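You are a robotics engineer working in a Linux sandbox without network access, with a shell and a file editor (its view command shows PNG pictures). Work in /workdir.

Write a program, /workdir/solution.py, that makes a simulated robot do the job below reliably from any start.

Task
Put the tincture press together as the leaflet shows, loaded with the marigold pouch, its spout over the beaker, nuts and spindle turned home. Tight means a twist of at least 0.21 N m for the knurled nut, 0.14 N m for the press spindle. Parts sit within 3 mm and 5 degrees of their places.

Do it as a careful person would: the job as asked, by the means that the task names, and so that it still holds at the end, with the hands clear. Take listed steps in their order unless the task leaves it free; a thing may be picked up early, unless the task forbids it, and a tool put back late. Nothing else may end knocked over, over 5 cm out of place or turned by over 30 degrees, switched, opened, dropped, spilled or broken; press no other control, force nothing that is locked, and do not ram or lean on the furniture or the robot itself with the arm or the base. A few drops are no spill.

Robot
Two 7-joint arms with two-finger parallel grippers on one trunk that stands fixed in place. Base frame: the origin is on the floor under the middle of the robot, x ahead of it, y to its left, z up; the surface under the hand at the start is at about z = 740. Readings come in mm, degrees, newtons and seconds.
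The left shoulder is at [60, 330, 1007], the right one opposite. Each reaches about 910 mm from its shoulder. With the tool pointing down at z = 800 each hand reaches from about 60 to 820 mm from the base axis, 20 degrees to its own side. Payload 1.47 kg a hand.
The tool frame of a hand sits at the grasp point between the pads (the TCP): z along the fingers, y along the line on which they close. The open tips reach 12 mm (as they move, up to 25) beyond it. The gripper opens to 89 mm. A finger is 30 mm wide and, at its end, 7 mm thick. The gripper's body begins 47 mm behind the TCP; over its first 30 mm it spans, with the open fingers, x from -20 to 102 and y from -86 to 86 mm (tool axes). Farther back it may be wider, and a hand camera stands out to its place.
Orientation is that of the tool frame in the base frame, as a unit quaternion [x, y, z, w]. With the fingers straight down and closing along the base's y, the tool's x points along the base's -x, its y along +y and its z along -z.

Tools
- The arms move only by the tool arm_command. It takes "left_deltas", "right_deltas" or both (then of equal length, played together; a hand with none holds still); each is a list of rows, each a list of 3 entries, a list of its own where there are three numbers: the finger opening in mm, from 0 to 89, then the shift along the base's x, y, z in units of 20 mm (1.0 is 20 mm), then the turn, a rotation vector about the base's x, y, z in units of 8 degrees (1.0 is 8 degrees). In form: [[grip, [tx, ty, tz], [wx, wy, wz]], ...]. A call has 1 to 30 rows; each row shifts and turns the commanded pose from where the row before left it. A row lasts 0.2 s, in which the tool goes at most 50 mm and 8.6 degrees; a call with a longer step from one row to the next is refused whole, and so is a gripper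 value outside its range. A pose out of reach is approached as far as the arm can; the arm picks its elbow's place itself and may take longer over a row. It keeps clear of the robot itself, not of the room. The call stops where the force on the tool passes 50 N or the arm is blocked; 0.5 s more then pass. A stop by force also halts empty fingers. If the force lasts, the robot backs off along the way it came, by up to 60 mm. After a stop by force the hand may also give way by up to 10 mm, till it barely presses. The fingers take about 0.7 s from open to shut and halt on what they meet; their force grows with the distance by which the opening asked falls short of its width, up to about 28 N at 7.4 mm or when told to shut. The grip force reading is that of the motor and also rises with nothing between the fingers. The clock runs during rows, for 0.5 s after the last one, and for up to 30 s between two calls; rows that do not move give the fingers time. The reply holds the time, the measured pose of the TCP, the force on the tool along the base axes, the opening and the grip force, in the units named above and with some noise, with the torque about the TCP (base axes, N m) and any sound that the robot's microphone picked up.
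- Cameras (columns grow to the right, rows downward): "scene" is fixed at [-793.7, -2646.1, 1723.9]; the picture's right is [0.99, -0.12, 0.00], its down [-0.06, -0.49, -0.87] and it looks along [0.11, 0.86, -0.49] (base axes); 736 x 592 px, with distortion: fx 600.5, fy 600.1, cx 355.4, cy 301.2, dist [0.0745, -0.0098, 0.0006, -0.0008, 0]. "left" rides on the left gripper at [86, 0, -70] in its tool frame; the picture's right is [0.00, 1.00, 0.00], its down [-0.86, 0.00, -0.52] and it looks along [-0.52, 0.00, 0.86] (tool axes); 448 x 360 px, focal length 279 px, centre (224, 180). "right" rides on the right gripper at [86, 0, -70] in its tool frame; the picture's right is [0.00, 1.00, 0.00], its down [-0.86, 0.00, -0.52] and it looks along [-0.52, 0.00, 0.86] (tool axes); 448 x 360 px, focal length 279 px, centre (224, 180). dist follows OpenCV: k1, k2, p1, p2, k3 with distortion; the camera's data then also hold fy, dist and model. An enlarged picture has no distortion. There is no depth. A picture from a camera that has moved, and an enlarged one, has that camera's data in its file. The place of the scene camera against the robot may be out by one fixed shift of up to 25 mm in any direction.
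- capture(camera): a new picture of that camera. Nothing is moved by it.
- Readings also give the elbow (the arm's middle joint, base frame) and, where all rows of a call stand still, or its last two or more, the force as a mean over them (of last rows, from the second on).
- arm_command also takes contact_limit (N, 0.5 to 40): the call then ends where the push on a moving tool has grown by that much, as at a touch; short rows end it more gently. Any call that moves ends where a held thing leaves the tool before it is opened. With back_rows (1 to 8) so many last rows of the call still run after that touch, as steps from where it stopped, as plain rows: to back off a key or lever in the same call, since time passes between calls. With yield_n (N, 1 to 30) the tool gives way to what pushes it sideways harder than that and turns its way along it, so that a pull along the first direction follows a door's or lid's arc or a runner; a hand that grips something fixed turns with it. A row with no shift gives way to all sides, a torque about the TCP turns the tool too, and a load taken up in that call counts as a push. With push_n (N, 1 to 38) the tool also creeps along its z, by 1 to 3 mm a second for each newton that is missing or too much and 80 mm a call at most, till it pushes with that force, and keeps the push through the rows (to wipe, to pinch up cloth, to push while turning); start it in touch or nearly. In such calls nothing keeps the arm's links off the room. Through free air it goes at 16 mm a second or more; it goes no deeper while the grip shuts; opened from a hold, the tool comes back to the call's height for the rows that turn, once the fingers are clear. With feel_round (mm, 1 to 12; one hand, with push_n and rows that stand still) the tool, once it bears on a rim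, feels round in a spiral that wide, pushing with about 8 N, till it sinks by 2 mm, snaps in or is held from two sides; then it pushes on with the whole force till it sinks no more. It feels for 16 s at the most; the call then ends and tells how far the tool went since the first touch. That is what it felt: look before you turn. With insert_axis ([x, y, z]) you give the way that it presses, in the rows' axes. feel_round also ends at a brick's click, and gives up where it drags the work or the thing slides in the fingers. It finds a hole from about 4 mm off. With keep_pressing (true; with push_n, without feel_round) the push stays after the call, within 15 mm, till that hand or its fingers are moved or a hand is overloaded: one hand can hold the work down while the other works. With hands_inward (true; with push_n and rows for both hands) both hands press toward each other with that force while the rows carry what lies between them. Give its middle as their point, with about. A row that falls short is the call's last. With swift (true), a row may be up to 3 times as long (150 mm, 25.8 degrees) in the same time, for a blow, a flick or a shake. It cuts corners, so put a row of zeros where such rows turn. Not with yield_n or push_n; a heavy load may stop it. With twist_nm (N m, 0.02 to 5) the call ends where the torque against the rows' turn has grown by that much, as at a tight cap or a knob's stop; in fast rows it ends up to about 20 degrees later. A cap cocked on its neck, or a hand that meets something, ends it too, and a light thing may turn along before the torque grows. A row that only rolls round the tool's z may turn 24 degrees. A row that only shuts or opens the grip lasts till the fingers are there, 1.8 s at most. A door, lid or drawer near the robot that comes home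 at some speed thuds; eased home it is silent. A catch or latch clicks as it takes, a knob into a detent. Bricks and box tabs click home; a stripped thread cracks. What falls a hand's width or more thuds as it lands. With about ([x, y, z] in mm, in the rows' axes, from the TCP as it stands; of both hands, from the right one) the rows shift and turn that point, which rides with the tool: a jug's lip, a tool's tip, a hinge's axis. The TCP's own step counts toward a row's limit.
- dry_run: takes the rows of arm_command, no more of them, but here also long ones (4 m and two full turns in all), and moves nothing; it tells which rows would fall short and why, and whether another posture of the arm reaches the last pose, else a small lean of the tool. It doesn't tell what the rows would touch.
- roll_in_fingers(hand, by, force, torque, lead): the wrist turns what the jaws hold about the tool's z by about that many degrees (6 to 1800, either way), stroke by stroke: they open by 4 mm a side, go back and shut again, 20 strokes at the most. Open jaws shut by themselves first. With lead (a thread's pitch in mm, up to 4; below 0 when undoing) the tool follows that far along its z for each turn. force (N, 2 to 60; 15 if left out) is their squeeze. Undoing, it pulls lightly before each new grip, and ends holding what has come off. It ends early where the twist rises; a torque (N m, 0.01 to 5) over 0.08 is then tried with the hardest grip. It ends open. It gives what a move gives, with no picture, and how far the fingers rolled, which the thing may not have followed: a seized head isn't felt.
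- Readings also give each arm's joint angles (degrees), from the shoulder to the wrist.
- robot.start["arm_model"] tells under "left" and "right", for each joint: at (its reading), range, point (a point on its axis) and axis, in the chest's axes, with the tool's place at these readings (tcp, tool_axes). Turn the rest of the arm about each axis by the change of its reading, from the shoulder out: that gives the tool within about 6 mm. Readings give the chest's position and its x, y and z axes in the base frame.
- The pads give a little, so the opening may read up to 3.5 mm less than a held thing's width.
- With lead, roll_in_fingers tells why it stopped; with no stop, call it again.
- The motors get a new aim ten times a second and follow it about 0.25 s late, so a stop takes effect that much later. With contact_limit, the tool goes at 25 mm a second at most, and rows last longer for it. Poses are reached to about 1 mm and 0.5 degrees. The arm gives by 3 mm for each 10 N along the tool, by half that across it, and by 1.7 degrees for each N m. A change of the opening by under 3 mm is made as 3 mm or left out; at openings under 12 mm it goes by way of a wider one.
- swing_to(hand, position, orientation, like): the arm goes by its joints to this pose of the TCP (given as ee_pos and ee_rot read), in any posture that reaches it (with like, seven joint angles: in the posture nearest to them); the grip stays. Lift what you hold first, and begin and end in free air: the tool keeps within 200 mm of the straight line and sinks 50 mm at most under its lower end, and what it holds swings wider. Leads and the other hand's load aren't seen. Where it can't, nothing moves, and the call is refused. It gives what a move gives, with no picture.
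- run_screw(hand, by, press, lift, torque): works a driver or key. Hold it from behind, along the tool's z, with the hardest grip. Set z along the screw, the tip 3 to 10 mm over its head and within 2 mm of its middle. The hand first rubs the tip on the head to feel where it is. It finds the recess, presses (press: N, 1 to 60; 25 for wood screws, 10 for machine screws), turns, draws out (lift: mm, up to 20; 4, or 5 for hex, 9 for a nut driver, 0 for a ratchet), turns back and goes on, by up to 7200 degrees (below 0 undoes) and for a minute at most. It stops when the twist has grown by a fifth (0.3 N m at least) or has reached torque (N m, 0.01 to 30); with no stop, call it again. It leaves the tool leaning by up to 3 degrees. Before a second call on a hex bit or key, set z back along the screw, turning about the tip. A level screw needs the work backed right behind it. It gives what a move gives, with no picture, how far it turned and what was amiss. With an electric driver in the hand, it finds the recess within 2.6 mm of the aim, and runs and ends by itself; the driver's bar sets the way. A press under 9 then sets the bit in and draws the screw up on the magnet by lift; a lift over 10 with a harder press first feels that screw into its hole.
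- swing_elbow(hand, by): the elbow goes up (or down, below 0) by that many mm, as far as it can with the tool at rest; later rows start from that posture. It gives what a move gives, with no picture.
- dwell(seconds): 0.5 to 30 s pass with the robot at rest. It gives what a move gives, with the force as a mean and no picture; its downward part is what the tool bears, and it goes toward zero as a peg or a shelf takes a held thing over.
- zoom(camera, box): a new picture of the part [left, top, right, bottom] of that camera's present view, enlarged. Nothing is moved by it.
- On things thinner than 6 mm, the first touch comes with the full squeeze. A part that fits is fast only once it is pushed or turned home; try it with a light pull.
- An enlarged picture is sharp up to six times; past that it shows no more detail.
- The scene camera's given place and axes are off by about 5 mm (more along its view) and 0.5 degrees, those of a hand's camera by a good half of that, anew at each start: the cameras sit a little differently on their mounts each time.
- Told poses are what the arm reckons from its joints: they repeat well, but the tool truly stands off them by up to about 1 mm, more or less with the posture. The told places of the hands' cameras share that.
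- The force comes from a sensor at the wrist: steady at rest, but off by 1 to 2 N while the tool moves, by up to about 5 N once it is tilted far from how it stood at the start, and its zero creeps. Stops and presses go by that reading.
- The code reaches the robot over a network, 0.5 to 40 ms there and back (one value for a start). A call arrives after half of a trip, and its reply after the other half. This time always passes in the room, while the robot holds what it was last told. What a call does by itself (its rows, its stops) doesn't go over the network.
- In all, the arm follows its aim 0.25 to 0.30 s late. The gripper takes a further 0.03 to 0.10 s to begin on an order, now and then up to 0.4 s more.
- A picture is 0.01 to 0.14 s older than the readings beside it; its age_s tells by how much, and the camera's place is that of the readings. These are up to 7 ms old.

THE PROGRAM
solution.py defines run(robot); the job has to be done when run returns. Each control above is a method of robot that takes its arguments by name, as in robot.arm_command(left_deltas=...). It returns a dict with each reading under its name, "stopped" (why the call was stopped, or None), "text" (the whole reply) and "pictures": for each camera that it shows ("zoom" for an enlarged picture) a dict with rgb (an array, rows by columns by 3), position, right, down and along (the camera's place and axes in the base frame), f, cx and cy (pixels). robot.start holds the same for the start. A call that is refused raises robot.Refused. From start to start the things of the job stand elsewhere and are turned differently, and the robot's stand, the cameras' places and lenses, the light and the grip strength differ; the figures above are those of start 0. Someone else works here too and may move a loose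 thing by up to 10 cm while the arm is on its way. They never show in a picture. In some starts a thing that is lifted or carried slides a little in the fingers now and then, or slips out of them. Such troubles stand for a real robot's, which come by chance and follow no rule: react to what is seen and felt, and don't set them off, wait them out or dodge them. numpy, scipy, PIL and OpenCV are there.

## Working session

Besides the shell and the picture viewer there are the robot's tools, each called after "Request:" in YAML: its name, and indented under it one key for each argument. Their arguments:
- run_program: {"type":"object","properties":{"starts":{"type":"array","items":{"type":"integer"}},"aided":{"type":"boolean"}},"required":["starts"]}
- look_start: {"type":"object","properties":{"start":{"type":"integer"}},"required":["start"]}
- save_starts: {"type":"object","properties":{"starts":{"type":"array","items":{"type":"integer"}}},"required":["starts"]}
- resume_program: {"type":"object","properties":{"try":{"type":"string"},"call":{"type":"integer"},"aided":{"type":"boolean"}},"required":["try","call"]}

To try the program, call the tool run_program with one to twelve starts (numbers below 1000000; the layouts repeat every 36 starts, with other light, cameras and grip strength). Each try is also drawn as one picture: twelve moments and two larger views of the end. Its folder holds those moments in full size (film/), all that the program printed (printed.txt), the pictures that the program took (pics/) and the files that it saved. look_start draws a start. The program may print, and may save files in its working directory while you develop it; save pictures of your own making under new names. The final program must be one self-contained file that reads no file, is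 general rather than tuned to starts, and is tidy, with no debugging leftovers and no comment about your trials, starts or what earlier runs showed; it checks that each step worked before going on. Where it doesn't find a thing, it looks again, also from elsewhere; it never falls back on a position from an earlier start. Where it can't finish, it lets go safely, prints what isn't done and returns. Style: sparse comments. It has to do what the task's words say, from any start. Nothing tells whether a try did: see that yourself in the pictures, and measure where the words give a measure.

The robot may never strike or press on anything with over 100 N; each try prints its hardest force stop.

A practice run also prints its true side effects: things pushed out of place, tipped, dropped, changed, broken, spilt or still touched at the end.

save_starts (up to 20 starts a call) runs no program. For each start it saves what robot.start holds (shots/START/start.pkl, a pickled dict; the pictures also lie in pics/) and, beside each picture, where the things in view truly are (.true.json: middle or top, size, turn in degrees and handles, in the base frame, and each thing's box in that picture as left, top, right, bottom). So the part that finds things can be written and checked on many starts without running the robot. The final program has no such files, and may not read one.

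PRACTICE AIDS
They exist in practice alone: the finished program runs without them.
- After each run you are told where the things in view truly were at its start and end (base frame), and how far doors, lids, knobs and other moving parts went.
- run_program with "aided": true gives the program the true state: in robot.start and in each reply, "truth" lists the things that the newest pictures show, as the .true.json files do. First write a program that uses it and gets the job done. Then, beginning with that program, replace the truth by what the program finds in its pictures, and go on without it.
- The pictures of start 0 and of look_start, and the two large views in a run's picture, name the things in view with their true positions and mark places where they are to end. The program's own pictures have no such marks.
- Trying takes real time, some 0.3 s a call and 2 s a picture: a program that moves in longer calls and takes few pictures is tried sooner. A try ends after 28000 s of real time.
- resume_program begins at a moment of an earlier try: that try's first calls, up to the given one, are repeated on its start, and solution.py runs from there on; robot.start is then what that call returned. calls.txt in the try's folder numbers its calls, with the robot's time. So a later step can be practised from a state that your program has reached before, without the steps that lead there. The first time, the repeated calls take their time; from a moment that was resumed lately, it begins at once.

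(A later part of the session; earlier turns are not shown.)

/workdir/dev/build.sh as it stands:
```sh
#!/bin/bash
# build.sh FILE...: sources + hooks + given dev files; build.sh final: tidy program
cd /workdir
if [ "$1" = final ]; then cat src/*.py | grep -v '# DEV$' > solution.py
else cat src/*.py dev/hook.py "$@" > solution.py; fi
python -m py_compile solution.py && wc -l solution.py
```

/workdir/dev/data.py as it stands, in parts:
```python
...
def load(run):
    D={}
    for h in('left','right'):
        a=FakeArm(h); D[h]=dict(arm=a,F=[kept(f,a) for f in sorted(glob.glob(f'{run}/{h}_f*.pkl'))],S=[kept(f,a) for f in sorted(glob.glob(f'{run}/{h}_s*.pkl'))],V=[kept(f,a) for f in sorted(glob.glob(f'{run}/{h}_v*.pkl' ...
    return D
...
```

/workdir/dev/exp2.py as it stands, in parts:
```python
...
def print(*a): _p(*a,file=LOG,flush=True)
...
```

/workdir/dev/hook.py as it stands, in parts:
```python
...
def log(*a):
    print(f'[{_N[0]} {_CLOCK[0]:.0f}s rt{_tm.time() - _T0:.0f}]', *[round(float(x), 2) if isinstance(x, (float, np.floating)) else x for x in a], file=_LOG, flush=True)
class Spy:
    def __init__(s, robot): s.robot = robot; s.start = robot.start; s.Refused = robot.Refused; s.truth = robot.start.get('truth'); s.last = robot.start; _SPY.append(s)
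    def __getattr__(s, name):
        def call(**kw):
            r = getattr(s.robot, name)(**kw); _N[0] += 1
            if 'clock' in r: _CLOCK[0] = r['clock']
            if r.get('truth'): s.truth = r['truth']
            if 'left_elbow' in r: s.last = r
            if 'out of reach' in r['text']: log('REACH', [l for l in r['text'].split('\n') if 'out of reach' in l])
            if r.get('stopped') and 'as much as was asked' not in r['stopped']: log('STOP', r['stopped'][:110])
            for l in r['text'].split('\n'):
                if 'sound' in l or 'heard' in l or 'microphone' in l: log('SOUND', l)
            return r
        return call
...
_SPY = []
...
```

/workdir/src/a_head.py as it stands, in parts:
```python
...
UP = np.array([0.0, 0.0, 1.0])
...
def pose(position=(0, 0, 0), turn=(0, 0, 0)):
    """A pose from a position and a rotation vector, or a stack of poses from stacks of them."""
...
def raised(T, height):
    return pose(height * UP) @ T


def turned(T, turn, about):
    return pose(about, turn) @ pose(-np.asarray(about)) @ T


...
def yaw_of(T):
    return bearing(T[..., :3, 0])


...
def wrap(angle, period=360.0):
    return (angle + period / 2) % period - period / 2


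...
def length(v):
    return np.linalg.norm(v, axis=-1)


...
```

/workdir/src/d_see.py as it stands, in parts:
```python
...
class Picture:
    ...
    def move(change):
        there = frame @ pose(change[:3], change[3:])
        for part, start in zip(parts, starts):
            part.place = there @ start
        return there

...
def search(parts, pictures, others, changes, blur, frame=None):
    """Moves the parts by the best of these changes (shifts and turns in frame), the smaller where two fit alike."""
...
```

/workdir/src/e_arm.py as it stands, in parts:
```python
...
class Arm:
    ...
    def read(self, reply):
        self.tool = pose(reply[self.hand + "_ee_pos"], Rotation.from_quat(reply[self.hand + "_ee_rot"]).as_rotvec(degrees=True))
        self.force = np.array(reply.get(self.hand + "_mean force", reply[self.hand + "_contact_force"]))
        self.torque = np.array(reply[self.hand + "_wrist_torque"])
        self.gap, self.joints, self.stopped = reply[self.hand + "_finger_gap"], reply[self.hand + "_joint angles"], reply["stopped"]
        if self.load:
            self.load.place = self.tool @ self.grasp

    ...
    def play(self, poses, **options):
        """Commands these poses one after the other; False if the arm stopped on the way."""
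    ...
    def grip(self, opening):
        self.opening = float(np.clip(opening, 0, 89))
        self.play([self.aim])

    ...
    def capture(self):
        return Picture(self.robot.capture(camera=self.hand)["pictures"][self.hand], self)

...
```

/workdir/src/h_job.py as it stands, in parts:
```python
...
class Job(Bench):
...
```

```bash
cd /workdir; python - <<'EOF'
p='dev/hook.py'; s=open(p).read()
s=s.replace("        def call(**kw):\n","        def call(**kw):\n            if _tm.time() - _T0 > LIMIT: raise RuntimeError('dev time limit')\n")
s=s.replace("class Spy:","LIMIT = 4500\nclass Spy:")
open(p,'w').write(s)
EOF
cat > dev/L.sh <<'EOF'
#!/bin/bash
# L.sh RUN FROMCALL TOCALL [grep pattern]
sed -E 's/ +/ /g; s/ rt[0-9]+//; s/\[ /[/g; s/ \]/]/g' /workdir/runs/$1/log.txt | awk -v a=$2 -v b=$3 '{n=substr($1,2)+0; if (n>=a && n<=b) print}' | grep -E "${4:-.}" | cut -c1-${W:-150}
EOF
chmod +x dev/L.sh; echo 72 nut1; dev/L.sh 029_start72 520 557 turn | cut -d' ' -f1,4-; echo 72 spindle;  dev/L.sh 029_start72 745 775 turn | cut -d' ' -f1,4-; echo 75;  dev/L.sh 029_start75 645 705 turn | cut -d' ' -f1,4-
```

```text
72 nut1
[520 144.0 144.0 143.67 [0.1 0.2 0.1] -0.0 [558.22 -7.79] 961.5 False
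[521 108.0 180.0 179.9 [-0.1 0.4 0.] 0.02 [558.23 -7.77] 961.0 False
[522 78.0 210.0 -150.23 [-0.4 0.2 0.2] 0.02 [558.24 -7.76] 960.9 False
[525 78.0 0.0 -0.2 [0.02 0. 0.2] 0.01 [558.21 -7.77] 960.7 False
[526 42.0 36.0 35.63 [0.1 0. 0.1] 0.02 [558.21 -7.77] 960.5 False
[527 7.9 70.1 70.1 [-0.7 -0.1 0.4] -0.02 [558.22 -7.77] 960.7 True
[528 7.3 70.7 70.41 [0.01 -0.04 0.06] 0.08 [558.22 -7.77] 960.7 False
[529 6.7 71.3 70.92 [0.03 -0.08 0.] 0.05 [558.22 -7.77] 960.7 False
[530 6.1 71.9 71.49 [0.02 -0.05 0.03] 0.08 [558.22 -7.77] 960.7 False
[531 5.5 72.5 72.1 [-0.05 -0.11 0.14] 0.04 [558.22 -7.77] 960.7 False
[532 4.9 73.1 72.61 [-0.02 -0.16 0.1] 0.1 [558.22 -7.77] 960.7 False
[533 4.3 73.7 73.54 [-0.1 -0.29 0.12] 0.07 [558.22 -7.77] 960.7 False
[534 3.7 74.3 73.95 [0.05 -0.16 0.2] 0.08 [558.22 -7.77] 960.7 False
[535 0.72 77.28 77.28 [0. 0. 0.1] 0.02 [558.23 -7.77] 960.7 True
[536 0.12 77.88 77.64 [0.09 -0.12 0.21] 0.13 [558.23 -7.77] 960.7 False
[537 -0.48 78.48 78.05 [0.1 -0.11 0.18] 0.13 [558.23 -7.77] 960.7 False
[538 -1.08 79.08 78.92 [0.13 -0.21 0.08] 0.15 [558.23 -7.77] 960.7 False
[539 -1.68 79.68 79.18 [0.17 -0.2 0.08] 0.13 [558.23 -7.77] 960.7 False
[540 -2.28 80.28 79.95 [0.15 -0.14 0.12] 0.17 [558.23 -7.77] 960.7 False
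[541 -2.88 80.88 80.46 [0.13 -0.17 0.12] 0.17 [558.23 -7.77] 960.7 False
[542 -3.48 81.48 81.23 [0.15 -0.08 0.19] 0.1 [558.23 -7.77] 960.7 False
[543 -4.08 82.08 81.48 [0.14 -0.12 0.16] 0.18 [558.23 -7.77] 960.7 False
[544 -4.68 82.68 82.35 [0.22 -0.1 0.15] 0.16 [558.23 -7.77] 960.7 False
[545 -5.28 83.28 83.08 [0.25 -0.19 0.2] 0.18 [558.23 -7.77] 960.7 False
[546 -5.88 83.88 83.33 [0.24 -0.23 0.18] 0.22 [558.23 -7.77] 960.7 False
[547 -6.48 84.48 84.1 [0.25 -0.29 0.13] 0.21 [558.23 -7.77] 960.7 False
[548 -7.08 85.08 84.97 [0.23 -0.21 0.11] 0.23 [558.23 -7.77] 960.7 False
[549 -7.68 85.68 85.08 [0.18 -0.19 0.14] 0.25 [558.23 -7.77] 960.7 False
[550 -8.28 86.28 85.84 [0.11 -0.15 0.19] 0.19 [558.23 -7.77] 960.7 False
[551 -8.88 86.88 86.57 [0.16 -0.16 0.17] 0.23 [558.23 -7.77] 960.7 False
[552 -9.48 87.48 86.93 [0.12 -0.13 0.16] 0.2 [558.23 -7.77] 960.7 False
[553 -10.08 88.08 87.55 [0.19 -0.16 0.11] 0.16 [558.23 -7.77] 960.7 False
[554 -10.68 88.68 88.27 [0.14 -0.22 0.23] 0.16 [558.23 -7.77] 960.7 False
[555 -11.28 89.28 89.04 [0.13 -0.17 0.17] 0.3 [558.23 -7.77] 960.7 False
72 spindle
[746 280.0 0.0 -0.25 [0.08 -0.04 0.05] 0.0 [558.15 -79.2] 981.0 False
[747 208.0 72.0 71.99 [-0.5 0.1 0.] 0.01 [558.15 -79.2] 980.3 False
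[748 136.0 144.0 143.9 [-0.4 0.3 0.1] -0.01 [558.12 -79.18] 979.7 False
[749 100.0 180.0 -180.0 [-0.3 0. 0.] 0.03 [558.13 -79.17] 979.3 False
[750 70.0 210.0 -150.4 [2. 1.6 -0.1] 0.03 [558.11 -79.18] 978.9 False
[753 70.0 0.0 -0.41 [-0.02 -0.08 0.] 0.0 [558.27 -79.18] 979.1 False
[754 34.0 36.0 35.68 [0. -0.6 0.] 0.03 [558.26 -79.18] 978.8 False
[755 -2.0 72.0 71.84 [0. -0.2 0.] 0.01 [558.27 -79.18] 978.5 False
[756 -38.0 108.0 107.71 [0. -0.2 -0.1] 0.03 [558.28 -79.19] 978.2 False
[757 -74.0 144.0 143.65 [-2. 0.1 0.] 0.03 [558.28 -79.21] 977.9 False
[758 -100.82 170.82 170.82 [-0.7 -0.4 -0.1] 0.01 [558.26 -79.26] 977.7 True
[759 -101.42 171.42 171.08 [0.05 -0.16 -0.04] 0.11 [558.26 -79.26] 977.7 False
[760 -102.02 172.02 171.7 [0.09 -0.06 -0.42] 0.12 [558.26 -79.26] 977.7 False
[761 -102.62 172.62 172.31 [0.07 0.04 -2.79] 0.15 [558.26 -79.26] 977.7 False
[762 -103.22 173.22 172.87 [-0.29 -0.04 -3.22] 0.15 [558.26 -79.26] 977.7 False
[763 -103.82 173.82 173.34 [-0.45 -0.12 -3.3] 0.15 [558.26 -79.26] 977.7 False
[764 -104.42 174.42 174.0 [-0.42 -0.14 -3.33] 0.16 [558.26 -79.26] 977.7 False
[765 -105.02 175.02 174.77 [-0.39 -0.2 -3.31] 0.15 [558.26 -79.26] 977.6 False
[766 -105.62 175.62 175.18 [-0.39 -0.22 -3.33] 0.18 [558.26 -79.26] 977.6 False
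[767 -106.22 176.22 175.95 [-0.38 -0.2 -3.25] 0.18 [558.26 -79.26] 977.6 False
[768 -106.82 176.82 176.31 [-0.37 -0.22 -3.22] 0.18 [558.26 -79.26] 977.6 False
[769 -107.42 177.42 176.97 [-0.43 -0.1 -3.27] 0.17 [558.26 -79.26] 977.6 False
[770 -108.02 178.02 177.74 [-0.47 -0.1 -3.23] 0.2 [558.26 -79.26] 977.6 False
75
[645 78.0 210.0 -149.84 [0.1 0.4 0.1] 0.03 [657.88 -101.88] 960.3 False
[648 78.0 0.0 0.0 [0.27 0.15 0.16] 0.0 [657.89 -101.88] 960.4 False
[649 42.0 36.0 36.08 [-0.2 0. 0.] 0.03 [657.91 -101.87] 960.3 False
[650 6.0 72.0 71.74 [0.1 0.1 0.1] 0.06 [657.9 -101.86] 960.2 False
[651 -4.44 82.44 82.44 [-0.4 0. 0.] -0.04 [657.9 -101.86] 960.2 True
[652 -5.04 83.04 82.66 [-0.04 0.02 0.09] 0.1 [657.9 -101.86] 960.2 False
[653 -5.64 83.64 83.02 [-0.04 0.03 0.12] 0.17 [657.9 -101.86] 960.2 False
[654 -6.24 84.24 83.78 [0.06 -0.09 0.15] 0.08 [657.9 -101.86] 960.2 False
[655 -6.84 84.84 84.25 [0.12 -0.15 0.14] 0.17 [657.9 -101.86] 960.2 False
[656 -7.44 85.44 84.98 [0.09 -0.13 0.03] 0.11 [657.9 -101.86] 960.1 False
[657 -8.04 86.04 85.45 [0.12 -0.08 0.08] 0.12 [657.9 -101.86] 960.1 False
[658 -8.64 86.64 86.28 [0.09 -0.08 0.16] 0.08 [657.9 -101.86] 960.1 False
[659 -9.24 87.24 86.76 [0.5 0.38 0.27] 0.18 [657.9 -101.86] 960.1 False
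[660 -9.84 87.84 87.48 [0.23 0.24 0.05] 0.14 [657.9 -101.86] 960.1 False
[661 -10.44 88.44 87.84 [0.21 0.14 0.11] 0.08 [657.9 -101.86] 960.1 False
[662 -11.04 89.04 88.68 [0.19 -0.1 0.24] 0.07 [657.9 -101.86] 960.1 False
[663 -11.64 89.64 89.04 [0.19 -0.12 0.21] 0.07 [657.9 -101.86] 960.1 False
[664 -17.04 95.04 95.04 [0. -0.1 -0.1] -0.09 [657.9 -101.88] 960.1 True
[665 -17.64 95.64 95.29 [0.11 -0.36 -0.07] 0.15 [657.9 -101.88] 960.1 False
[666 -18.24 96.24 95.63 [0.08 -0.33 -0.08] 0.29 [657.9 -101.88] 960.1 False
[667 -18.84 96.84 96.23 [-0.08 -0.41 0.03] 0.16 [657.9 -101.88] 960.1 False
[668 -19.44 97.44 96.93 [-0.03 -0.37 0.05] 0.27 [657.9 -101.88] 960.1 False
[669 -20.04 98.04 97.63 [0.04 -0.44 0.04] 0.23 [657.9 -101.88] 960.0 False
[670 -20.64 98.64 98.32 [0.05 -0.29 0.16] 0.16 [657.9 -101.88] 960.0 False
[671 -21.24 99.24 98.55 [-0.05 -0.31 0.18] 0.21 [657.9 -101.88] 960.0 False
[672 -21.84 99.84 99.27 [-0.2 -0.08 0.11] 0.16 [657.9 -101.88] 960.0 False
[673 -22.44 100.44 99.96 [-0.16 -0.15 0.12] 0.22 [657.9 -101.88] 960.0 False
[674 -23.04 101.04 100.66 [-0.12 0.01 -0.06] 0.13 [657.9 -101.88] 960.0 False
[675 -23.64 101.64 101.11 [-0.13 -0.03 -0.12] 0.19 [657.9 -101.88] 960.0 False
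[676 -24.24 102.24 101.81 [0. 0.1 -0.03] 0.19 [657.9 -101.88] 960.0 False
[677 -24.84 102.84 102.17 [-0.03 0.04 -0.04] 0.17 [657.9 -101.88] 960.0 False
[678 -25.44 103.44 102.98 [0.02 -0.01 -0.07] 0.16 [657.9 -101.88] 960.0 False
[679 -26.04 104.04 103.68 [0. -0.22 -0.09] 0.14 [657.9 -101.88] 960.0 False
[680 -26.64 104.64 104.02 [-0.08 -0.25 -0.08] 0.11 [657.9 -101.88] 960.0 False
[681 -27.24 105.24 104.83 [-0.29 -0.29 -0.07] 0.1 [657.9 -101.88] 960.0 False
[682 -27.84 105.84 105.3 [-0.31 -0.31 -0.05] 0.13 [657.9 -101.88] 960.0 False
[683 -28.44 106.44 105.99 [-0.18 -0.38 -0.05] 0.12 [657.9 -101.88] 960.0 False
[684 -29.04 107.04 106.56 [-0.16 -0.4 -0.07] 0.12 [657.9 -101.88] 960.0 False
[685 -29.64 107.64 107.37 [-0.21 -0.2 0.14] 0.11 [657.9 -101.88] 959.9 False
[686 -30.24 108.24 107.94 [0.08 -0.11 0.31] 0.14 [657.9 -101.88] 959.9 False
[687 -30.84 108.84 108.52 [-0.32 -0.18 0.09] 0.12 [657.9 -101.88] 959.9 False
[688 -31.44 109.44 108.86 [-0.37 -0.24 0.05] 0.14 [657.9 -101.88] 959.9 False
[689 -32.04 110.04 109.79 [-0.15 -0.18 0.02] 0.14 [657.9 -101.88] 959.9 False
[690 -32.64 110.64 110.36 [-0.18 -0.16 0.11] 0.09 [657.9 -101.88] 959.9 False
[691 -33.24 111.24 110.94 [-0.29 -0.17 0.18] 0.1 [657.9 -101.88] 959.9 False
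[692 -33.84 111.84 111.28 [-0.27 -0.15 0.17] 0.13 [657.9 -101.88] 959.9 False
[693 -34.44 112.44 112.2 [-0.26 -0.18 0.04] 0.06 [657.9 -101.88] 959.9 False
[694 -35.04 113.04 112.55 [-0.31 -0.19 0.09] 0.08 [657.9 -101.88] 959.9 False
[695 -35.64 113.64 113.23 [-0.37 -0.03 0.12] 0.08 [657.9 -101.88] 959.9 False
[696 -36.24 114.24 113.93 [-0.42 -0.13 0.25] 0.09 [657.9 -101.88] 959.9 False
[697 -36.84 114.84 114.5 [-0.26 -0.17 0.35] 0.09 [657.9 -101.88] 959.9 False
[698 -48.19 126.19 126.19 [0.2 0.5 0.1] -0.16 [657.91 -101.89] 959.8 True
[699 -48.79 126.79 126.54 [-0.03 0.13 0.19] 0.11 [657.91 -101.89] 959.8 False
[700 -49.39 127.39 126.77 [-0.02 0.09 0.15] 0.2 [657.91 -101.89] 959.8 False
[701 -49.99 127.99 127.57 [-0.05 -0.07 0.3] 0.16 [657.91 -101.89] 959.8 False
[702 -50.59 128.59 128.26 [-0.12 -0.3 0.2] 0.17 [657.91 -101.89] 959.8 False
[703 -51.19 129.19 128.49 [-0.23 -0.3 0.33] 0.25 [657.91 -101.89] 959.8 False
[704 -51.79 129.79 129.18 [-0.15 -0.37 0.13] 0.2 [657.91 -101.89] 959.8 False
[705 -52.39 130.39 129.76 [-0.17 -0.24 -0.07] 0.18 [657.91 -101.89] 959.8 False
```

```bash
cd /workdir; cat > dev/tw.py <<'EOF'
import re,sys,glob
for run in sys.argv[1:]:
    cur=None
    for l in open(f'/workdir/runs/{run}/log.txt'):
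        if 'SCREW' in l:
            if cur: print(' '.join(cur[-46:]))
            print(run, re.sub(r' +',' ',l.strip())[:110]); cur=[]
        m=re.search(r'\[(\d+) .*turn (\S+) (\S+) (\S+) \[(.*?)\] (\S+) \[.*\] (\S+) (\S+)',l)
        if m and cur is not None and float(m[2])<60 and len(cur)<150: cur.append(f"{float(m[2]):.0f}:{int(float(m[6])*100)}"+('*' if m[8]=='True' else ''))
    if cur: print(' '.join(cur[-46:]))
EOF
python dev/tw.py 029_start72 029_start75 029_start77 029_start78; ls runs/018*; grep -i -E "roll|twist" runs/018*/log.txt runs/018*/printed.txt | cut -c1-420 | tail -8
```

```text
029_start72 [461 516s rt719] SCREW right [130. -0. 0.] 210 0.68 [557.12 -7.76 939.17] ERR [-0.9 0.2 1.2] yaw 66.0 tilt 0/0
42:2 8:-2* 7:8 7:5 6:8 6:4 5:10 4:7 4:8 1:2* 0:13 -0:13 -1:15 -2:13 -2:17 -3:17 -3:10 -4:18 -5:16 -5:18 -6:22 -6:21 -7:23 -8:25 -8:19 -9:23 -9:20 -10:16 -11:16 -11:30
029_start72 [591 769s rt1403] SCREW right [120. -0. 0.] 210 0.63 [ 556.86 -151.39 939.8 ] ERR [-1.1 0.6 1.8] yaw -1.0 tilt
42:0 9:2* 8:-6 8:11 7:7 7:12 6:-6 5:7 5:13 4:6 4:7 -8:-19* -8:14 -9:18 -10:2 -10:-1 -11:17 -11:9 -12:24 -13:31
029_start72 [713 1014s rt2010] SCREW right [120. -0. 0.] 210 0.45 [557.39 -79.69 881. ] ERR [-0.6 -0.7 0. ] yaw -7.0 tilt 
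34:3 -2:1 -38:3 -74:3 -101:1* -101:11 -102:12 -103:15 -103:15 -104:15 -104:16 -105:15 -106:18 -106:18 -107:18 -107:17 -108:20
029_start75 [461 531s rt727] SCREW left [90. -0. 0.] 210 0.68 [657.81 41.75 938.96] ERR [-0.2 -0.2 1. ] yaw -135.0 tilt 0/
42:3 20:-1* 19:11 18:0 18:10 17:14 17:12 16:7 15:3 15:1 14:18 9:9* 8:15 8:15 7:27 6:17 6:16 5:27 5:30
029_start75 [584 776s rt1390] SCREW right [120. -0. 0.] 210 0.62 [ 657.76 -101.86 938.99] ERR [-0.2 0.1 1. ] yaw -68.0 til
-92:16 -92:15 -93:17 -93:13 -94:13 -95:15 -95:8 -96:9 -96:10 -97:8 -98:11 -98:12 -99:9 -99:5 -112:-11* -112:15 -113:14 -114:19 -114:19 -115:8 -115:12 -116:21 -117:15 -117:20 -118:19 -118:23 -119:16 -120:17 -120:14 -121:18 -121:16 -122:13 -123:14 -123:14 -124:16 -124:15 -125:8 -126:13 -126:12 -127:13 -127:11 -128:11 -129:11 -129:11 -130:9 -130:6
029_start75 [2473 3194s rt11055] SCREW right [120. -0. 0.] 210 0.57 [654.28 -97.22 938.99] ERR [-2.7 4.8 8. ] yaw -105.0 t
-47:14 -47:15 -48:15 -48:14 -49:8 -50:14 -50:10 -51:11 -51:12 -52:10 -53:6 -53:9 -54:4 -64:-21* -65:9 -65:4 -66:11 -66:20 -67:19 -68:22 -68:24 -69:22 -69:20 -70:22 -71:23 -71:16 -72:17 -72:19 -73:16 -74:15 -74:18 -75:17 -75:17 -76:15 -77:15 -77:14 -78:12 -78:12 -79:14 -80:14 -80:10 -81:13 -81:10 -82:12 -83:5 -83:6
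029_start77 [570 608s rt838] SCREW left [90. 5. 0.] 210 0.66 [608.11 141.91 938.96] ERR [ 0.1 -0.1 1. ] yaw 37.0 tilt 0/0.
-8:21 -8:16 -9:25 -10:17 -10:17 -11:24 -11:13 -12:21 -13:18 -13:20 -14:19 -14:20 -15:15 -16:15 -16:13 -17:9 -17:10 -18:13 -19:8 -19:12 -20:3 -20:5 -21:5 -27:-14* -28:7 -29:24 -29:20 -30:23 -30:22 -31:28 -32:20 -32:24 -33:23 -33:24 -34:27 -35:26 -35:24 -36:23 -36:26 -37:26 -38:25 -38:28 -39:25 -39:28 -40:28 -41:33
029_start77 [806 963s rt1681] SCREW right [120. -0. 0.] 210 0.58 [607.62 -0.79 938.05] ERR [-0.4 1.2 0. ] yaw -56.0 tilt 0
42:2 11:-5* 10:7 10:12 9:15 9:13 8:13 7:4 7:6 6:8 6:11 5:17 4:6 4:17 4:-13* 3:16 3:12 2:5 1:20 1:7 0:9 -0:13 -1:20 -2:24 -2:20 -3:13 -3:28 -4:13 -5:28 -5:16 -6:11 -6:27 -7:9 -8:23 -8:28 -9:22 -9:13 -10:14 -11:16 -11:25 -12:20 -12:19 -13:33
029_start77 [953 1246s rt2494] SCREW left [90. -0. 0.] 210 0.38 [607.92 68.27 880.12] ERR [-0.1 -0.7 -0.9] yaw -121.0 tilt
34:1 -2:3 -38:0 -74:4 -104:-13* -105:13 -106:12 -106:14 -107:12 -107:17 -108:17 -109:17 -109:18 -110:16 -110:17 -111:17 -112:19 -112:19 -113:20
029_start78 [802 866s rt1376] SCREW left [80. -0. 0.] 210 0.75 [557.45 41.87 939.12] ERR [-0.5 -0.1 1.1] yaw 114.0 tilt 0/
42:3 6:7 -5:1* -6:17 -7:8 -7:12 -8:12 -8:19 -9:19 -10:14 -10:18 -11:22 -11:23 -12:19 -13:22 -13:16 -14:17 -14:21 -15:24 -16:13 -16:17 -17:17 -17:14 -18:19 -19:14 -19:10 -20:21 -20:15 -21:19 -22:9 -22:11 -23:9 -23:10 -24:10 -25:14 -25:12 -26:10 -26:10 -36:-20* -37:5 -37:22 -38:25 -38:23 -39:22 -40:30
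029_start78 [955 1150s rt2048] SCREW right [120. -0. 0.] 210 0.61 [ 558. -101.97 938.66] ERR [-0. 0. 0.7] yaw 96.0 tilt 0/
42:2 8:0* 7:11 6:4 6:0 5:13 5:-1 4:13 3:2 3:-2 2:2 -7:4* -7:8 -8:12 -9:4 -9:21 -10:18 -10:16 -11:18 -12:11 -12:24 -13:7 -13:11 -14:18 -15:12 -15:6 -16:1 -16:14 -31:-14* -32:24 -32:15 -33:28 -33:15 -34:30
calls.txt
film
film.png
log.txt
pics
printed.txt
solution.py
runs/018_start4/log.txt:roll 308.1 [508.3, -2.6, 967.4] [-90.48, -0.49, -0.48] F [-0.1, 0.0, 0.1] T [0.0, -0.02, 0.01] g 42.2 0.1 ['fingers rolled: 360.0', 'strokes: 3']
runs/018_start4/log.txt:roll 335.1 [508.4, -2.2, 966.9] [-90.65, -0.25, -0.73] F [-0.3, 0.1, 0.0] T [-0.01, -0.04, 0.0] g 42.2 0.1 ['fingers rolled: 360.0', 'strokes: 3']
runs/018_start4/log.txt:roll 362.1 [508.1, -1.7, 965.7] [-90.81, -0.09, -0.73] F [-0.4, 0.2, -0.1] T [-0.03, -0.05, 0.0] g 42.2 0.1 ['fingers rolled: 360.0', 'strokes: 3']
runs/018_start4/log.txt:roll 422.0 [507.9, -2.9, 962.4] [-120.92, -0.17, -0.62] F [0.1, -0.1, -0.3] T [0.02, 0.02, 0.0] g 41.4 0.2 ['fingers rolled: 930.0', 'strokes: 6']
runs/018_start4/log.txt:fingers rolled: 930.0
runs/018_start4/log.txt:roll 444.1 [507.5, -2.5, 962.0] [19.34, 0.66, 0.23] F [-0.2, 0.1, -0.4] T [-0.02, -0.02, 0.0] g 41.4 0.1 ['fingers rolled: 35.0', 'strokes: 2', 'stopped: the twist at the wrist rose to the torque asked for']
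runs/018_start4/log.txt:fingers rolled: 35.0
runs/018_start4/log.txt:stopped: the twist at the wrist rose to the torque asked for
```

```bash
cd /workdir; cat > dev/e3.py <<'EOF'
def run(robot):
    job = Job(Spy(robot)); arm = job.arms[1]; R = job.robot
    arm.opening = 19.7; pivot = np.array([657.9, -101.87, 940])
    def yaw():
        arm.capture(); t = min((t for t in R.truth if 'nut' in t['name']), key=lambda t: length(np.array(t['centre']) - pivot)); return t['yaw'], t['centre'], [t['yaw'] for t in R.truth if 'crossbar' in t['name']]
    def torques(n):
        v = []
        for _ in range(n): arm.play([arm.aim]); v.append(arm.torque[2])
        return (np.array(v) * 100).round().astype(int), R.last['right_grasp_force'], arm.gap
    def turn(a, rate):
        n = int(abs(a) / rate + .5); arm.play([raised(turned(arm.aim, -a * k / n * UP, pivot), -a * k / n * 1.25 / 360) for k in range(1, n + 1)])
    log(torques(6), yaw(), yaw_of(arm.tool))
    turn(60, 6)
    for k in range(22):
        log('A', 60 + 3 * k, round(yaw_of(arm.tool), 1), torques(5), yaw()); turn(3, 1.5)
    arm.grip(0); log('shut', torques(5))
    for k in range(10):
        turn(4, 2); log('B', round(yaw_of(arm.tool), 1), torques(4), yaw())
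    arm.grip(38); log('open', torques(4), yaw())
    for tq in (0.3, 0.4, 0.6):
        r = R.roll_in_fingers(hand='right', by=60, force=60, torque=tq, lead=1.25); arm.read(r); arm.aim = arm.tool; arm.opening = arm.gap
        log('roll', tq, [l for l in r['text'].split('\n') if 'roll' in l or 'stop' in l or 'stroke' in l], yaw(), yaw_of(arm.tool))
    arm.grip(0)
    for k in range(12):
        turn(-3, 1.5); log('C', round(yaw_of(arm.tool), 1), torques(4), yaw())
EOF
dev/build.sh dev/e3.py
```

```text
1617 solution.py
```

Request:
resume_program:
  try: "029_start75"
  call: 648
  aided: true

```text
start 75: the program crashed; ended at 943 s after 0 calls; force stops 0; side effects: press nut0 is still touched; picture: runs/030_start75/film.png
truly, at the start (base frame, mm): small beaker middle [606.0, -188.0, 759.0], turned -94.0 degrees; juice pan middle [584.0, 227.0, 750.0], turned 91.0 degrees; press basket middle [729.0, 165.0, 771.0], turned 117.0 degrees; marigold pouch middle [798.0, 357.0, 761.0], turned -138.0 degrees; pressing plate middle [453.0, 45.0, 752.0], turned -172.0 degrees; spacer tube middle [688.0, -205.0, 804.0], turned -90.0 degrees; spacer tube middle [688.0, -260.0, 804.0], turned -90.0 degrees; crossbar middle [779.0, -230.0, 752.0], turned 56.0 degrees; handwheel middle [829.0, -400.0, 750.0], turned 80.0 degrees; knurled nut middle [549.0, -210.0, 748.0], turned 12.0 degrees; knurled nut middle [429.0, -226.0, 748.0], turned -115.0 degrees; press spindle middle [688.0, -330.0, 802.0], turned -90.0 degrees; press base middle [626.0, -30.0, 846.0], turned -90.0 degrees
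truly, at the end (base frame, mm): small beaker middle [578.0, -28.0, 773.0], turned -114.0 degrees; juice pan middle [646.0, -30.0, 808.0], turned -90.0 degrees; drain plate middle [658.0, -29.0, 808.0], turned -167.0 degrees; press basket middle [659.0, -29.0, 833.0], turned 87.0 degrees; pressing plate middle [659.0, -28.0, 868.0], turned 118.0 degrees; spacer tube middle [659.0, 43.0, 859.0], turned -128.0 degrees; spacer tube middle [659.0, -102.0, 859.0], turned -20.0 degrees; crossbar middle [657.0, -29.0, 927.0], turned 90.0 degrees; handwheel middle [829.0, -400.0, 750.0], turned 80.0 degrees; knurled nut middle [658.0, -102.0, 939.0], turned 15.0 degrees; knurled nut middle [658.0, 42.0, 939.0], turned -146.0 degrees; press spindle middle [688.0, -330.0, 802.0], turned -90.0 degrees; press base middle [626.0, -30.0, 846.0], turned -90.0 degrees; leaflet middle [963.0, -86.0, 873.0], turned -90.0 degrees
Traceback (most recent call last):
  File "solution.py", line 1594, in run
    job = Job(Spy(robot)); arm = job.arms[1]; R = job.robot
  File "solution.py", line 1082, in __init__
    self.arms = [Arm(robot, hand) for hand in ("left", "right")]
                 ~~~^^^^^^^^^^^^^
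  File "solution.py", line 790, in __init__
    first = robot.start["pictures"][hand]
            ~~~~~~~~~~~~~~~~~~~~~~~^^^^^^
KeyError: 'left'
```

```bash
cd /workdir; python - <<'EOF'
p='dev/hook.py'; s=open(p).read()
s=s.replace("s.last = robot.start; _SPY.append(s)\n","""s.last = robot.start; _SPY.append(s); s.fill()
    def fill(s):
        if 'left' in s.start.get('pictures', {}) and 'arm_model' in s.start: return
        old = _pk.load(open('/workdir/shots/0/start.pkl', 'rb'))
        s.start = {**{k: v for k, v in old.items() if k != 'pictures'}, **s.start, 'pictures': {h: s.capture(camera=h)['pictures'][h] for h in ('left', 'right')}}
""")
open(p,'w').write(s)
EOF
dev/build.sh dev/e3.py
```

```text
1621 solution.py
```

Request:
resume_program:
  try: "029_start75"
  call: 648
  aided: true

```text
start 75: the program ran to its end; ended at 1188 s after 315 calls; force stops 0; side effects: press nut0 is still touched; picture: runs/031_start75/film.png
truly, at the start (base frame, mm): small beaker middle [606.0, -188.0, 759.0], turned -94.0 degrees; juice pan middle [584.0, 227.0, 750.0], turned 91.0 degrees; press basket middle [729.0, 165.0, 771.0], turned 117.0 degrees; marigold pouch middle [798.0, 357.0, 761.0], turned -138.0 degrees; pressing plate middle [453.0, 45.0, 752.0], turned -172.0 degrees; spacer tube middle [688.0, -205.0, 804.0], turned -90.0 degrees; spacer tube middle [688.0, -260.0, 804.0], turned -90.0 degrees; crossbar middle [779.0, -230.0, 752.0], turned 56.0 degrees; handwheel middle [829.0, -400.0, 750.0], turned 80.0 degrees; knurled nut middle [549.0, -210.0, 748.0], turned 12.0 degrees; knurled nut middle [429.0, -226.0, 748.0], turned -115.0 degrees; press spindle middle [688.0, -330.0, 802.0], turned -90.0 degrees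; press base middle [626.0, -30.0, 846.0], turned -90.0 degrees
truly, at the end (base frame, mm): small beaker middle [578.0, -28.0, 773.0], turned -114.0 degrees; juice pan middle [646.0, -30.0, 808.0], turned -90.0 degrees; press basket middle [659.0, -29.0, 833.0], turned 87.0 degrees; pressing plate middle [659.0, -28.0, 868.0], turned 118.0 degrees; spacer tube middle [659.0, 43.0, 859.0], turned -128.0 degrees; spacer tube middle [659.0, -102.0, 859.0], turned -20.0 degrees; crossbar middle [657.0, -29.0, 927.0], turned 90.0 degrees; handwheel middle [829.0, -400.0, 750.0], turned 80.0 degrees; knurled nut middle [658.0, -102.0, 939.0], turned -55.0 degrees; knurled nut middle [658.0, 42.0, 939.0], turned -145.0 degrees; press spindle middle [688.0, -330.0, 802.0], turned -90.0 degrees; press base middle [626.0, -30.0, 846.0], turned -90.0 degrees; leaflet middle [963.0, -86.0, 873.0], turned -90.0 degrees
```

```bash
cd /workdir; W=170 dev/L.sh 031_start75 0 9999 | cut -d' ' -f3-
```

```text
(array([0, 0, 0, 0, 0, 0]), 19.9, 27.2) (15.0, [658.0, -102.0, 939.0], [90.0]) 120.0
A 60 59.9 (array([-2, -2, -2, -2, -2]), 19.9, 27.2) (-45.0, [658.0, -102.0, 939.0], [90.0])
A 63 57.0 (array([0, 0, 0, 0, 0]), 19.9, 27.2) (-48.0, [658.0, -102.0, 939.0], [90.0])
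A 66 54.3 (array([2, 2, 2, 2, 2]), 20.2, 27.2) (-50.0, [658.0, -102.0, 939.0], [90.0])
A 69 51.2 (array([2, 2, 1, 2, 2]), 19.5, 27.2) (-54.0, [658.0, -102.0, 939.0], [90.0])
A 72 48.0 (array([5, 5, 4, 2, 2]), 20.3, 27.2) (-57.0, [658.0, -102.0, 939.0], [90.0])
A 75 45.3 (array([-1, 7, 6, 0, -2]), 19.7, 27.2) (-59.0, [658.0, -102.0, 939.0], [90.0])
A 78 42.2 (array([8, 2, 0, -1, 4]), 19.8, 27.2) (-62.0, [658.0, -102.0, 939.0], [90.0])
A 81 39.4 (array([12, 12, 3, 3, 0]), 19.4, 27.2) (-65.0, [658.0, -102.0, 939.0], [90.0])
A 84 36.4 (array([16, 2, 2, 11, 10]), 20.1, 27.2) (-68.0, [658.0, -102.0, 939.0], [90.0])
A 87 33.2 (array([10, 11, 3, 12, 4]), 19.9, 27.2) (-71.0, [658.0, -102.0, 939.0], [90.0])
A 90 30.4 (array([19, 8, 10, 12, -1]), 19.3, 27.2) (-74.0, [658.0, -102.0, 939.0], [90.0])
A 93 27.7 (array([11, 8, 16, 12, 9]), 19.4, 27.2) (-76.0, [658.0, -102.0, 939.0], [90.0])
A 96 24.5 (array([12, 10, 21, 14, 7]), 19.6, 27.2) (-79.0, [658.0, -102.0, 939.0], [90.0])
A 99 21.3 (array([25, 10, 8, 15, 6]), 20.0, 27.2) (-81.0, [658.0, -102.0, 939.0], [90.0])
A 102 18.6 (array([20, 11, 9, 17, 9]), 20.6, 27.6) (-81.0, [658.0, -102.0, 939.0], [90.0])
A 105 15.6 (array([14, 17, 5, 6, 9]), 21.4, 27.6) (-81.0, [658.0, -102.0, 939.0], [90.0])
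A 108 12.1 (array([15, 6, 5, -1, 8]), 21.4, 28.0) (-81.0, [658.0, -102.0, 939.0], [90.0])
A 111 9.3 (array([10, 0, 11, -2, 10]), 21.2, 28.0) (-81.0, [658.0, -102.0, 939.0], [90.0])
A 114 6.3 (array([3, 5, -4, 5, -4]), 21.1, 28.0) (-81.0, [658.0, -102.0, 939.0], [90.0])
A 117 3.2 (array([-1, -7, 0, -6, -2]), 20.9, 27.6) (-81.0, [658.0, -102.0, 939.0], [90.0])
A 120 0.1 (array([3, -7, -4, -9, -3]), 20.6, 27.6) (-81.0, [658.0, -102.0, 939.0], [90.0])
A 123 -2.7 (array([-9, -11, -2, -7, -12]), 19.7, 27.2) (-81.0, [658.0, -102.0, 939.0], [90.0])
shut (array([7, 2, 3, 13, 5]), 24.3, 26.8)
B -9.5 (array([18, 9, 9, 12]), 24.7, 27.2) (-82.0, [658.0, -102.0, 939.0], [90.0])
B -13.7 (array([15, 13, 16, 5]), 24.9, 27.6) (-84.0, [658.0, -102.0, 939.0], [90.0])
B -17.7 (array([11, 9, 14, 5]), 25.2, 27.6) (-84.0, [658.0, -102.0, 939.0], [90.0])
B -21.8 (array([10, 5, 11, 3]), 24.9, 28.0) (-84.0, [658.0, -102.0, 939.0], [90.0])
B -25.7 (array([12, 5, -2, 0]), 24.9, 28.0) (-84.0, [658.0, -102.0, 939.0], [90.0])
B -30.0 (array([-1, -2, 0, -10]), 24.9, 27.6) (-84.0, [658.0, -102.0, 939.0], [90.0])
B -33.9 (array([-2, -11, -10, -12]), 24.5, 27.6) (-84.0, [658.0, -102.0, 939.0], [90.0])
B -37.6 (array([8, 2, -4, -4]), 25.0, 27.2) (-84.0, [658.0, -102.0, 939.0], [90.0])
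B -41.4 (array([21, 15, 14, 12]), 24.9, 27.2) (-84.0, [658.0, -102.0, 939.0], [90.0])
B -45.5 (array([14, 14, 10, 11]), 24.8, 27.6) (-84.0, [658.0, -102.0, 939.0], [90.0])
open (array([-1, -1, -1, -1]), 0.1, 37.6) (-84.0, [658.0, -102.0, 939.0], [90.0])
roll 0.3 ['fingers rolled: 60.0', 'strokes: 1'] (-84.0, [658.0, -102.0, 939.0], [90.0]) -106.01
roll 0.4 ['fingers rolled: 60.0', 'strokes: 2'] (-85.0, [658.0, -102.0, 939.0], [90.0]) -105.11
roll 0.6 ['fingers rolled: 60.0', 'strokes: 2'] (-85.0, [658.0, -102.0, 939.0], [90.0]) -103.97
C -101.1 (array([-7, 0, -1, -6]), 25.2, 27.2) (-85.0, [658.0, -102.0, 939.0], [90.0])
C -98.3 (array([-18, -6, -11, -13]), 24.9, 27.2) (-84.0, [658.0, -102.0, 939.0], [90.0])
C -95.3 (array([-13, -9, -7, -9]), 24.8, 27.2) (-82.0, [658.0, -102.0, 939.0], [90.0])
C -92.4 (array([-18, -17, -16, -11]), 25.1, 27.2) (-80.0, [658.0, -102.0, 939.0], [90.0])
C -89.4 (array([-16, -11, -11, -9]), 24.3, 27.2) (-77.0, [658.0, -102.0, 939.0], [90.0])
C -86.2 (array([-16, -13, -12, -12]), 25.0, 27.2) (-74.0, [658.0, -102.0, 939.0], [90.0])
C -83.4 (array([-12, -13, -12, -13]), 25.3, 27.2) (-71.0, [658.0, -102.0, 939.0], [90.0])
C -80.2 (array([-10, -9, -9, -11]), 25.0, 27.2) (-68.0, [658.0, -102.0, 939.0], [90.0])
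C -77.1 (array([-9, -8, -7, -8]), 25.0, 27.2) (-64.0, [658.0, -102.0, 939.0], [90.0])
C -74.2 (array([-9, -9, -7, -7]), 24.7, 27.2) (-61.0, [658.0, -102.0, 939.0], [90.0])
C -71.0 (array([-5, -5, -7, -4]), 25.0, 27.2) (-58.0, [658.0, -102.0, 939.0], [90.0])
C -67.8 (array([-5, -4, -4, -5]), 25.3, 27.2) (-55.0, [658.0, -102.0, 939.0], [90.0])
```

```bash
cd /workdir
cat > dev/e3.py <<'EOF'
def run(robot):
    job = Job(Spy(robot)); arm = job.arms[1]; R = job.robot
    arm.opening = 0; pivot = np.array([657.9, -101.87, 940])
    def yaw():
        arm.capture(); t = min((t for t in R.truth if 'nut' in t['name']), key=lambda t: length(np.array(t['centre']) - pivot)); return t['yaw'], [t['yaw'] for t in R.truth if 'crossbar' in t['name']]
    def turn(a, rate, **o):
        n = int(abs(a) / rate + .5)
        arm.read(R.arm_command(right_deltas=[[arm.opening, [0, 0, 0], [0, 0, -a / n / 8]]] * n, **o)); arm.aim = arm.tool
        return f'{a}@{rate} T {arm.torque[2]:.2f} gap {arm.gap} tool {yaw_of(arm.tool):.0f} F {arm.force} {"STOP" if arm.stopped else ""}'
    def back(to):
        arm.grip(38); turn(wrap(yaw_of(arm.tool) - to), 20); arm.grip(0)
    arm.grip(0); log(turn(60, 8), yaw())
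    log('S1', turn(64, 8), yaw())
    log('S1', turn(64, 8), yaw())
    back(120); log('S2', turn(92, 23), yaw())
    log('S2', turn(92, 23), yaw())
    back(120); log('undo', turn(-3, 1.5), turn(-3, 1.5), turn(-3, 1.5), turn(-3, 1.5), yaw())
    log('undo', turn(-3, 1.5), turn(-3, 1.5), turn(-3, 1.5), turn(-3, 1.5), yaw())
EOF
dev/build.sh dev/e3.py
```

```text
1614 solution.py
```

Request:
resume_program:
  try: "029_start75"
  call: 648
  aided: true

```text
start 75: the program ran to its end; ended at 968 s after 29 calls; force stops 0; side effects: press nut0 is still touched; picture: runs/032_start75/film.png
truly, at the start (base frame, mm): small beaker middle [606.0, -188.0, 759.0], turned -94.0 degrees; juice pan middle [584.0, 227.0, 750.0], turned 91.0 degrees; press basket middle [729.0, 165.0, 771.0], turned 117.0 degrees; marigold pouch middle [798.0, 357.0, 761.0], turned -138.0 degrees; pressing plate middle [453.0, 45.0, 752.0], turned -172.0 degrees; spacer tube middle [688.0, -205.0, 804.0], turned -90.0 degrees; spacer tube middle [688.0, -260.0, 804.0], turned -90.0 degrees; crossbar middle [779.0, -230.0, 752.0], turned 56.0 degrees; handwheel middle [829.0, -400.0, 750.0], turned 80.0 degrees; knurled nut middle [549.0, -210.0, 748.0], turned 12.0 degrees; knurled nut middle [429.0, -226.0, 748.0], turned -115.0 degrees; press spindle middle [688.0, -330.0, 802.0], turned -90.0 degrees; press base middle [626.0, -30.0, 846.0], turned -90.0 degrees
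truly, at the end (base frame, mm): small beaker middle [578.0, -28.0, 773.0], turned -114.0 degrees; juice pan middle [646.0, -30.0, 808.0], turned -90.0 degrees; press basket middle [659.0, -29.0, 833.0], turned 87.0 degrees; pressing plate middle [659.0, -28.0, 868.0], turned 118.0 degrees; spacer tube middle [659.0, 43.0, 859.0], turned -128.0 degrees; spacer tube middle [659.0, -102.0, 859.0], turned -20.0 degrees; crossbar middle [657.0, -29.0, 927.0], turned 90.0 degrees; handwheel middle [829.0, -400.0, 750.0], turned 80.0 degrees; knurled nut middle [658.0, -102.0, 939.0], turned -83.0 degrees; knurled nut middle [658.0, 42.0, 939.0], turned -146.0 degrees; press spindle middle [688.0, -330.0, 802.0], turned -90.0 degrees; press base middle [626.0, -30.0, 846.0], turned -90.0 degrees; leaflet middle [963.0, -86.0, 873.0], turned -90.0 degrees
```

```bash
cd /workdir; W=330 dev/L.sh 032_start75 0 9999 | cut -d' ' -f3-
```

```text
60@8 T -0.01 gap 27.2 tool 60 F [0.9 -0.5 0.8] (-45.0, [90.0])
S1 64@8 T -0.02 gap 27.6 tool -4 F [1. -0.2 0.5] (-83.0, [90.0])
S1 64@8 T 0.14 gap 27.2 tool -68 F [-0.6 -0.1 1.1] (-84.0, [90.0])
REACH ['right hand out of reach, approached as far as the arm can: row 7 (row 7: joint 7 at its end (1 is at the shoulder); short by 1.0 mm and 18.0 degrees)']
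REACH ['right hand out of reach, approached as far as the arm can: row 1 (row 1: joint 7 at its end (1 is at the shoulder); short by 0.0 mm and 23.0 degrees)']
S2 92@23 T -0.09 gap 27.6 tool 176 F [0.5 -1.4 0.4] (-84.0, [90.0])
REACH ['right hand out of reach, approached as far as the arm can: row 1 (row 1: joint 7 at its end (1 is at the shoulder); short by 0.0 mm and 23.0 degrees)']
S2 92@23 T -0.07 gap 27.6 tool 176 F [0.4 -1.4 0.6] (-84.0, [90.0])
REACH ['right hand out of reach, approached as far as the arm can: row 1 (row 1: joint 7 at its end (1 is at the shoulder); short by 0.0 mm and 19.0 degrees)']
undo -3@1.5 T -0.22 gap 27.6 tool 179 F [1. -0.7 0.7] -3@1.5 T -0.19 gap 28.0 tool -178 F [0.9 -0.9 0.5] -3@1.5 T -0.16 gap 28.0 tool -175 F [0.8 -1.1 0.4] -3@1.5 T -0.13 gap 28.0 tool -172 F [0.8 -0.9 0.4] (-83.0, [90.0])
undo -3@1.5 T -0.07 gap 28.0 tool -169 F [0.7 -0.9 0.5] -3@1.5 T -0.05 gap 27.6 tool -166 F [0.9 -0.9 0.7] -3@1.5 T -0.03 gap 27.6 tool -163 F [0.7 -0.9 0.7] -3@1.5 T -0.07 gap 27.2 tool -160 F [0.9 -0.7 0.8] (-83.0, [90.0])
```

```bash
cd /workdir; cat > dev/e3.py <<'EOF'
def run(robot):
    job = Job(Spy(robot)); arm = job.arms[1]; R = job.robot
    arm.opening = 0; pivot = np.array([657.9, -101.87, 940]); home = pose((0, 0, -0.3)) @ arm.aim
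    def yaw():
        arm.capture(); t = min((t for t in R.truth if 'nut' in t['name']), key=lambda t: length(np.array(t['centre']) - pivot)); return t['yaw']
    def turn(a, rate, **o):
        n = int(abs(a) / rate + .5); arm.play([turned(arm.aim, -a * k / n * UP, pivot) for k in range(1, n + 1)], **o)
        return f'{a}@{rate} T {arm.torque[2]:.2f} gap {arm.gap} grip {R.last["right_grasp_force"]} tool {yaw_of(arm.tool):.0f} F {arm.force} {"STOP" if arm.stopped else ""}'
    def back(T=home):
        arm.grip(38); arm.move([T]); arm.grip(0)
    arm.grip(0); log('base', turn(124, 8), yaw())
    back(); arm.read(R.arm_command(right_deltas=[[0, [0, 0, 0], [0, 0, -23 / 8]]] * 6)); arm.aim = turned(home, -138 * UP, home[:3, 3]); log('fast', yaw())
    back(); arm.play([raised(arm.aim, -2)] * 2); log('push', arm.force, turn(64, 8), yaw())
    back(); arm.play([raised(arm.aim, 2)] * 2); log('pull', arm.force, turn(64, 8), yaw())
    back(raised(home, 7)); log('high', turn(64, 8), yaw())
    for d in (10, -10):
        back(home @ pose((d, 0, 0))); log('offcentre', d, turn(64, 8), yaw())
    back(turned(raised(home, 3), 20 * home[:3, 1], pivot)); log('tilt', turn(64, 8), yaw())
    back(turned(raised(home, 1), 4 * home[:3, 0], pivot)); log('roll', turn(64, 8), yaw())
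    y = yaw()
    for k in range(5):
        back(turned(home, (wrap(y + 15 - 120, 30) - 6) * UP, pivot)); t = arm.torque[2]; y = yaw(); log('hammer', t, arm.gap, y)
    for k in range(3):
        back(turned(home, wrap(y + 15 - 120, 30) * UP, pivot))
        arm.play([turned(arm.aim, -a * UP, pivot) for a in (8, 0, 8, 0, 8, 0, 8, 0, 8)]); y = yaw(); log('rock', arm.torque[2], y)
    log([t for t in R.truth if 'nut' in t['name']][0])
EOF
dev/build.sh dev/e3.py
```

```text
1622 solution.py
```

Request:
resume_program:
  try: "029_start75"
  call: 648
  aided: true

```text
start 75: the program ran to its end; ended at 1041 s after 83 calls; force stops 0; side effects: press nut0 is still touched; picture: runs/033_start75/film.png
truly, at the start (base frame, mm): small beaker middle [606.0, -188.0, 759.0], turned -94.0 degrees; juice pan middle [584.0, 227.0, 750.0], turned 91.0 degrees; press basket middle [729.0, 165.0, 771.0], turned 117.0 degrees; marigold pouch middle [798.0, 357.0, 761.0], turned -138.0 degrees; pressing plate middle [453.0, 45.0, 752.0], turned -172.0 degrees; spacer tube middle [688.0, -205.0, 804.0], turned -90.0 degrees; spacer tube middle [688.0, -260.0, 804.0], turned -90.0 degrees; crossbar middle [779.0, -230.0, 752.0], turned 56.0 degrees; handwheel middle [829.0, -400.0, 750.0], turned 80.0 degrees; knurled nut middle [549.0, -210.0, 748.0], turned 12.0 degrees; knurled nut middle [429.0, -226.0, 748.0], turned -115.0 degrees; press spindle middle [688.0, -330.0, 802.0], turned -90.0 degrees; press base middle [626.0, -30.0, 846.0], turned -90.0 degrees
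truly, at the end (base frame, mm): small beaker middle [578.0, -28.0, 773.0], turned -114.0 degrees; juice pan middle [646.0, -30.0, 808.0], turned -90.0 degrees; press basket middle [659.0, -29.0, 833.0], turned 87.0 degrees; pressing plate middle [659.0, -28.0, 868.0], turned 118.0 degrees; spacer tube middle [659.0, 43.0, 859.0], turned -128.0 degrees; spacer tube middle [659.0, -102.0, 859.0], turned -20.0 degrees; crossbar middle [657.0, -30.0, 927.0], turned 90.0 degrees; handwheel middle [829.0, -400.0, 750.0], turned 80.0 degrees; knurled nut middle [658.0, -102.0, 939.0], turned -85.0 degrees; knurled nut middle [658.0, 42.0, 939.0], turned -146.0 degrees; press spindle middle [688.0, -330.0, 802.0], turned -90.0 degrees; press base middle [626.0, -30.0, 846.0], turned -90.0 degrees; leaflet middle [963.0, -86.0, 873.0], turned -90.0 degrees
```

```bash
cd /workdir; W=330 dev/L.sh 033_start75 0 9999 | cut -d' ' -f3-
```

```text
base 124@8 T -0.03 gap 27.6 grip 24.9 tool -4 F [0.9 -0.2 0.5] -84.0
fast -84.0
push [-0.5 -1.7 4.3] 64@8 T -0.07 gap 27.2 grip 24.7 tool 56 F [-0.6 -2. 0.8] -84.0
pull [2.5 0.3 -3.8] 64@8 T -0.02 gap 27.6 grip 25.2 tool 56 F [0.8 -0.7 0.5] -84.0
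high 64@8 T -0.02 gap 27.6 grip 25.1 tool 56 F [0.8 -0.4 0.7] -84.0
offcentre 10 64@8 T -0.02 gap 27.6 grip 25.3 tool 56 F [0.9 -1.5 0.6] -84.0
offcentre -10 64@8 T -0.01 gap 27.6 grip 24.9 tool 56 F [0.1 -1.3 0.4] -84.0
tilt 64@8 T -0.01 gap 27.6 grip 24.3 tool 56 F [0.7 -0.7 0.1] -84.0
roll 64@8 T 0.01 gap 28.0 grip 24.8 tool 56 F [0.2 -0.8 0.6] -84.0
hammer 0.05 27.6 -84.0
hammer 0.06 27.6 -84.0
hammer -0.02 27.6 -84.0
hammer -0.02 27.6 -84.0
hammer 0.0 27.6 -84.0
rock 0.22 -85.0
rock 0.21 -85.0
rock 0.24 -85.0
{'name': 'knurled nut', 'centre': [658.0, -102.0, 939.0], 'size': [28.0, 28.0, 16.0], 'yaw': -85.0, 'tilt': 0, 'foot_top_z': [931.0, 947.0]}
```

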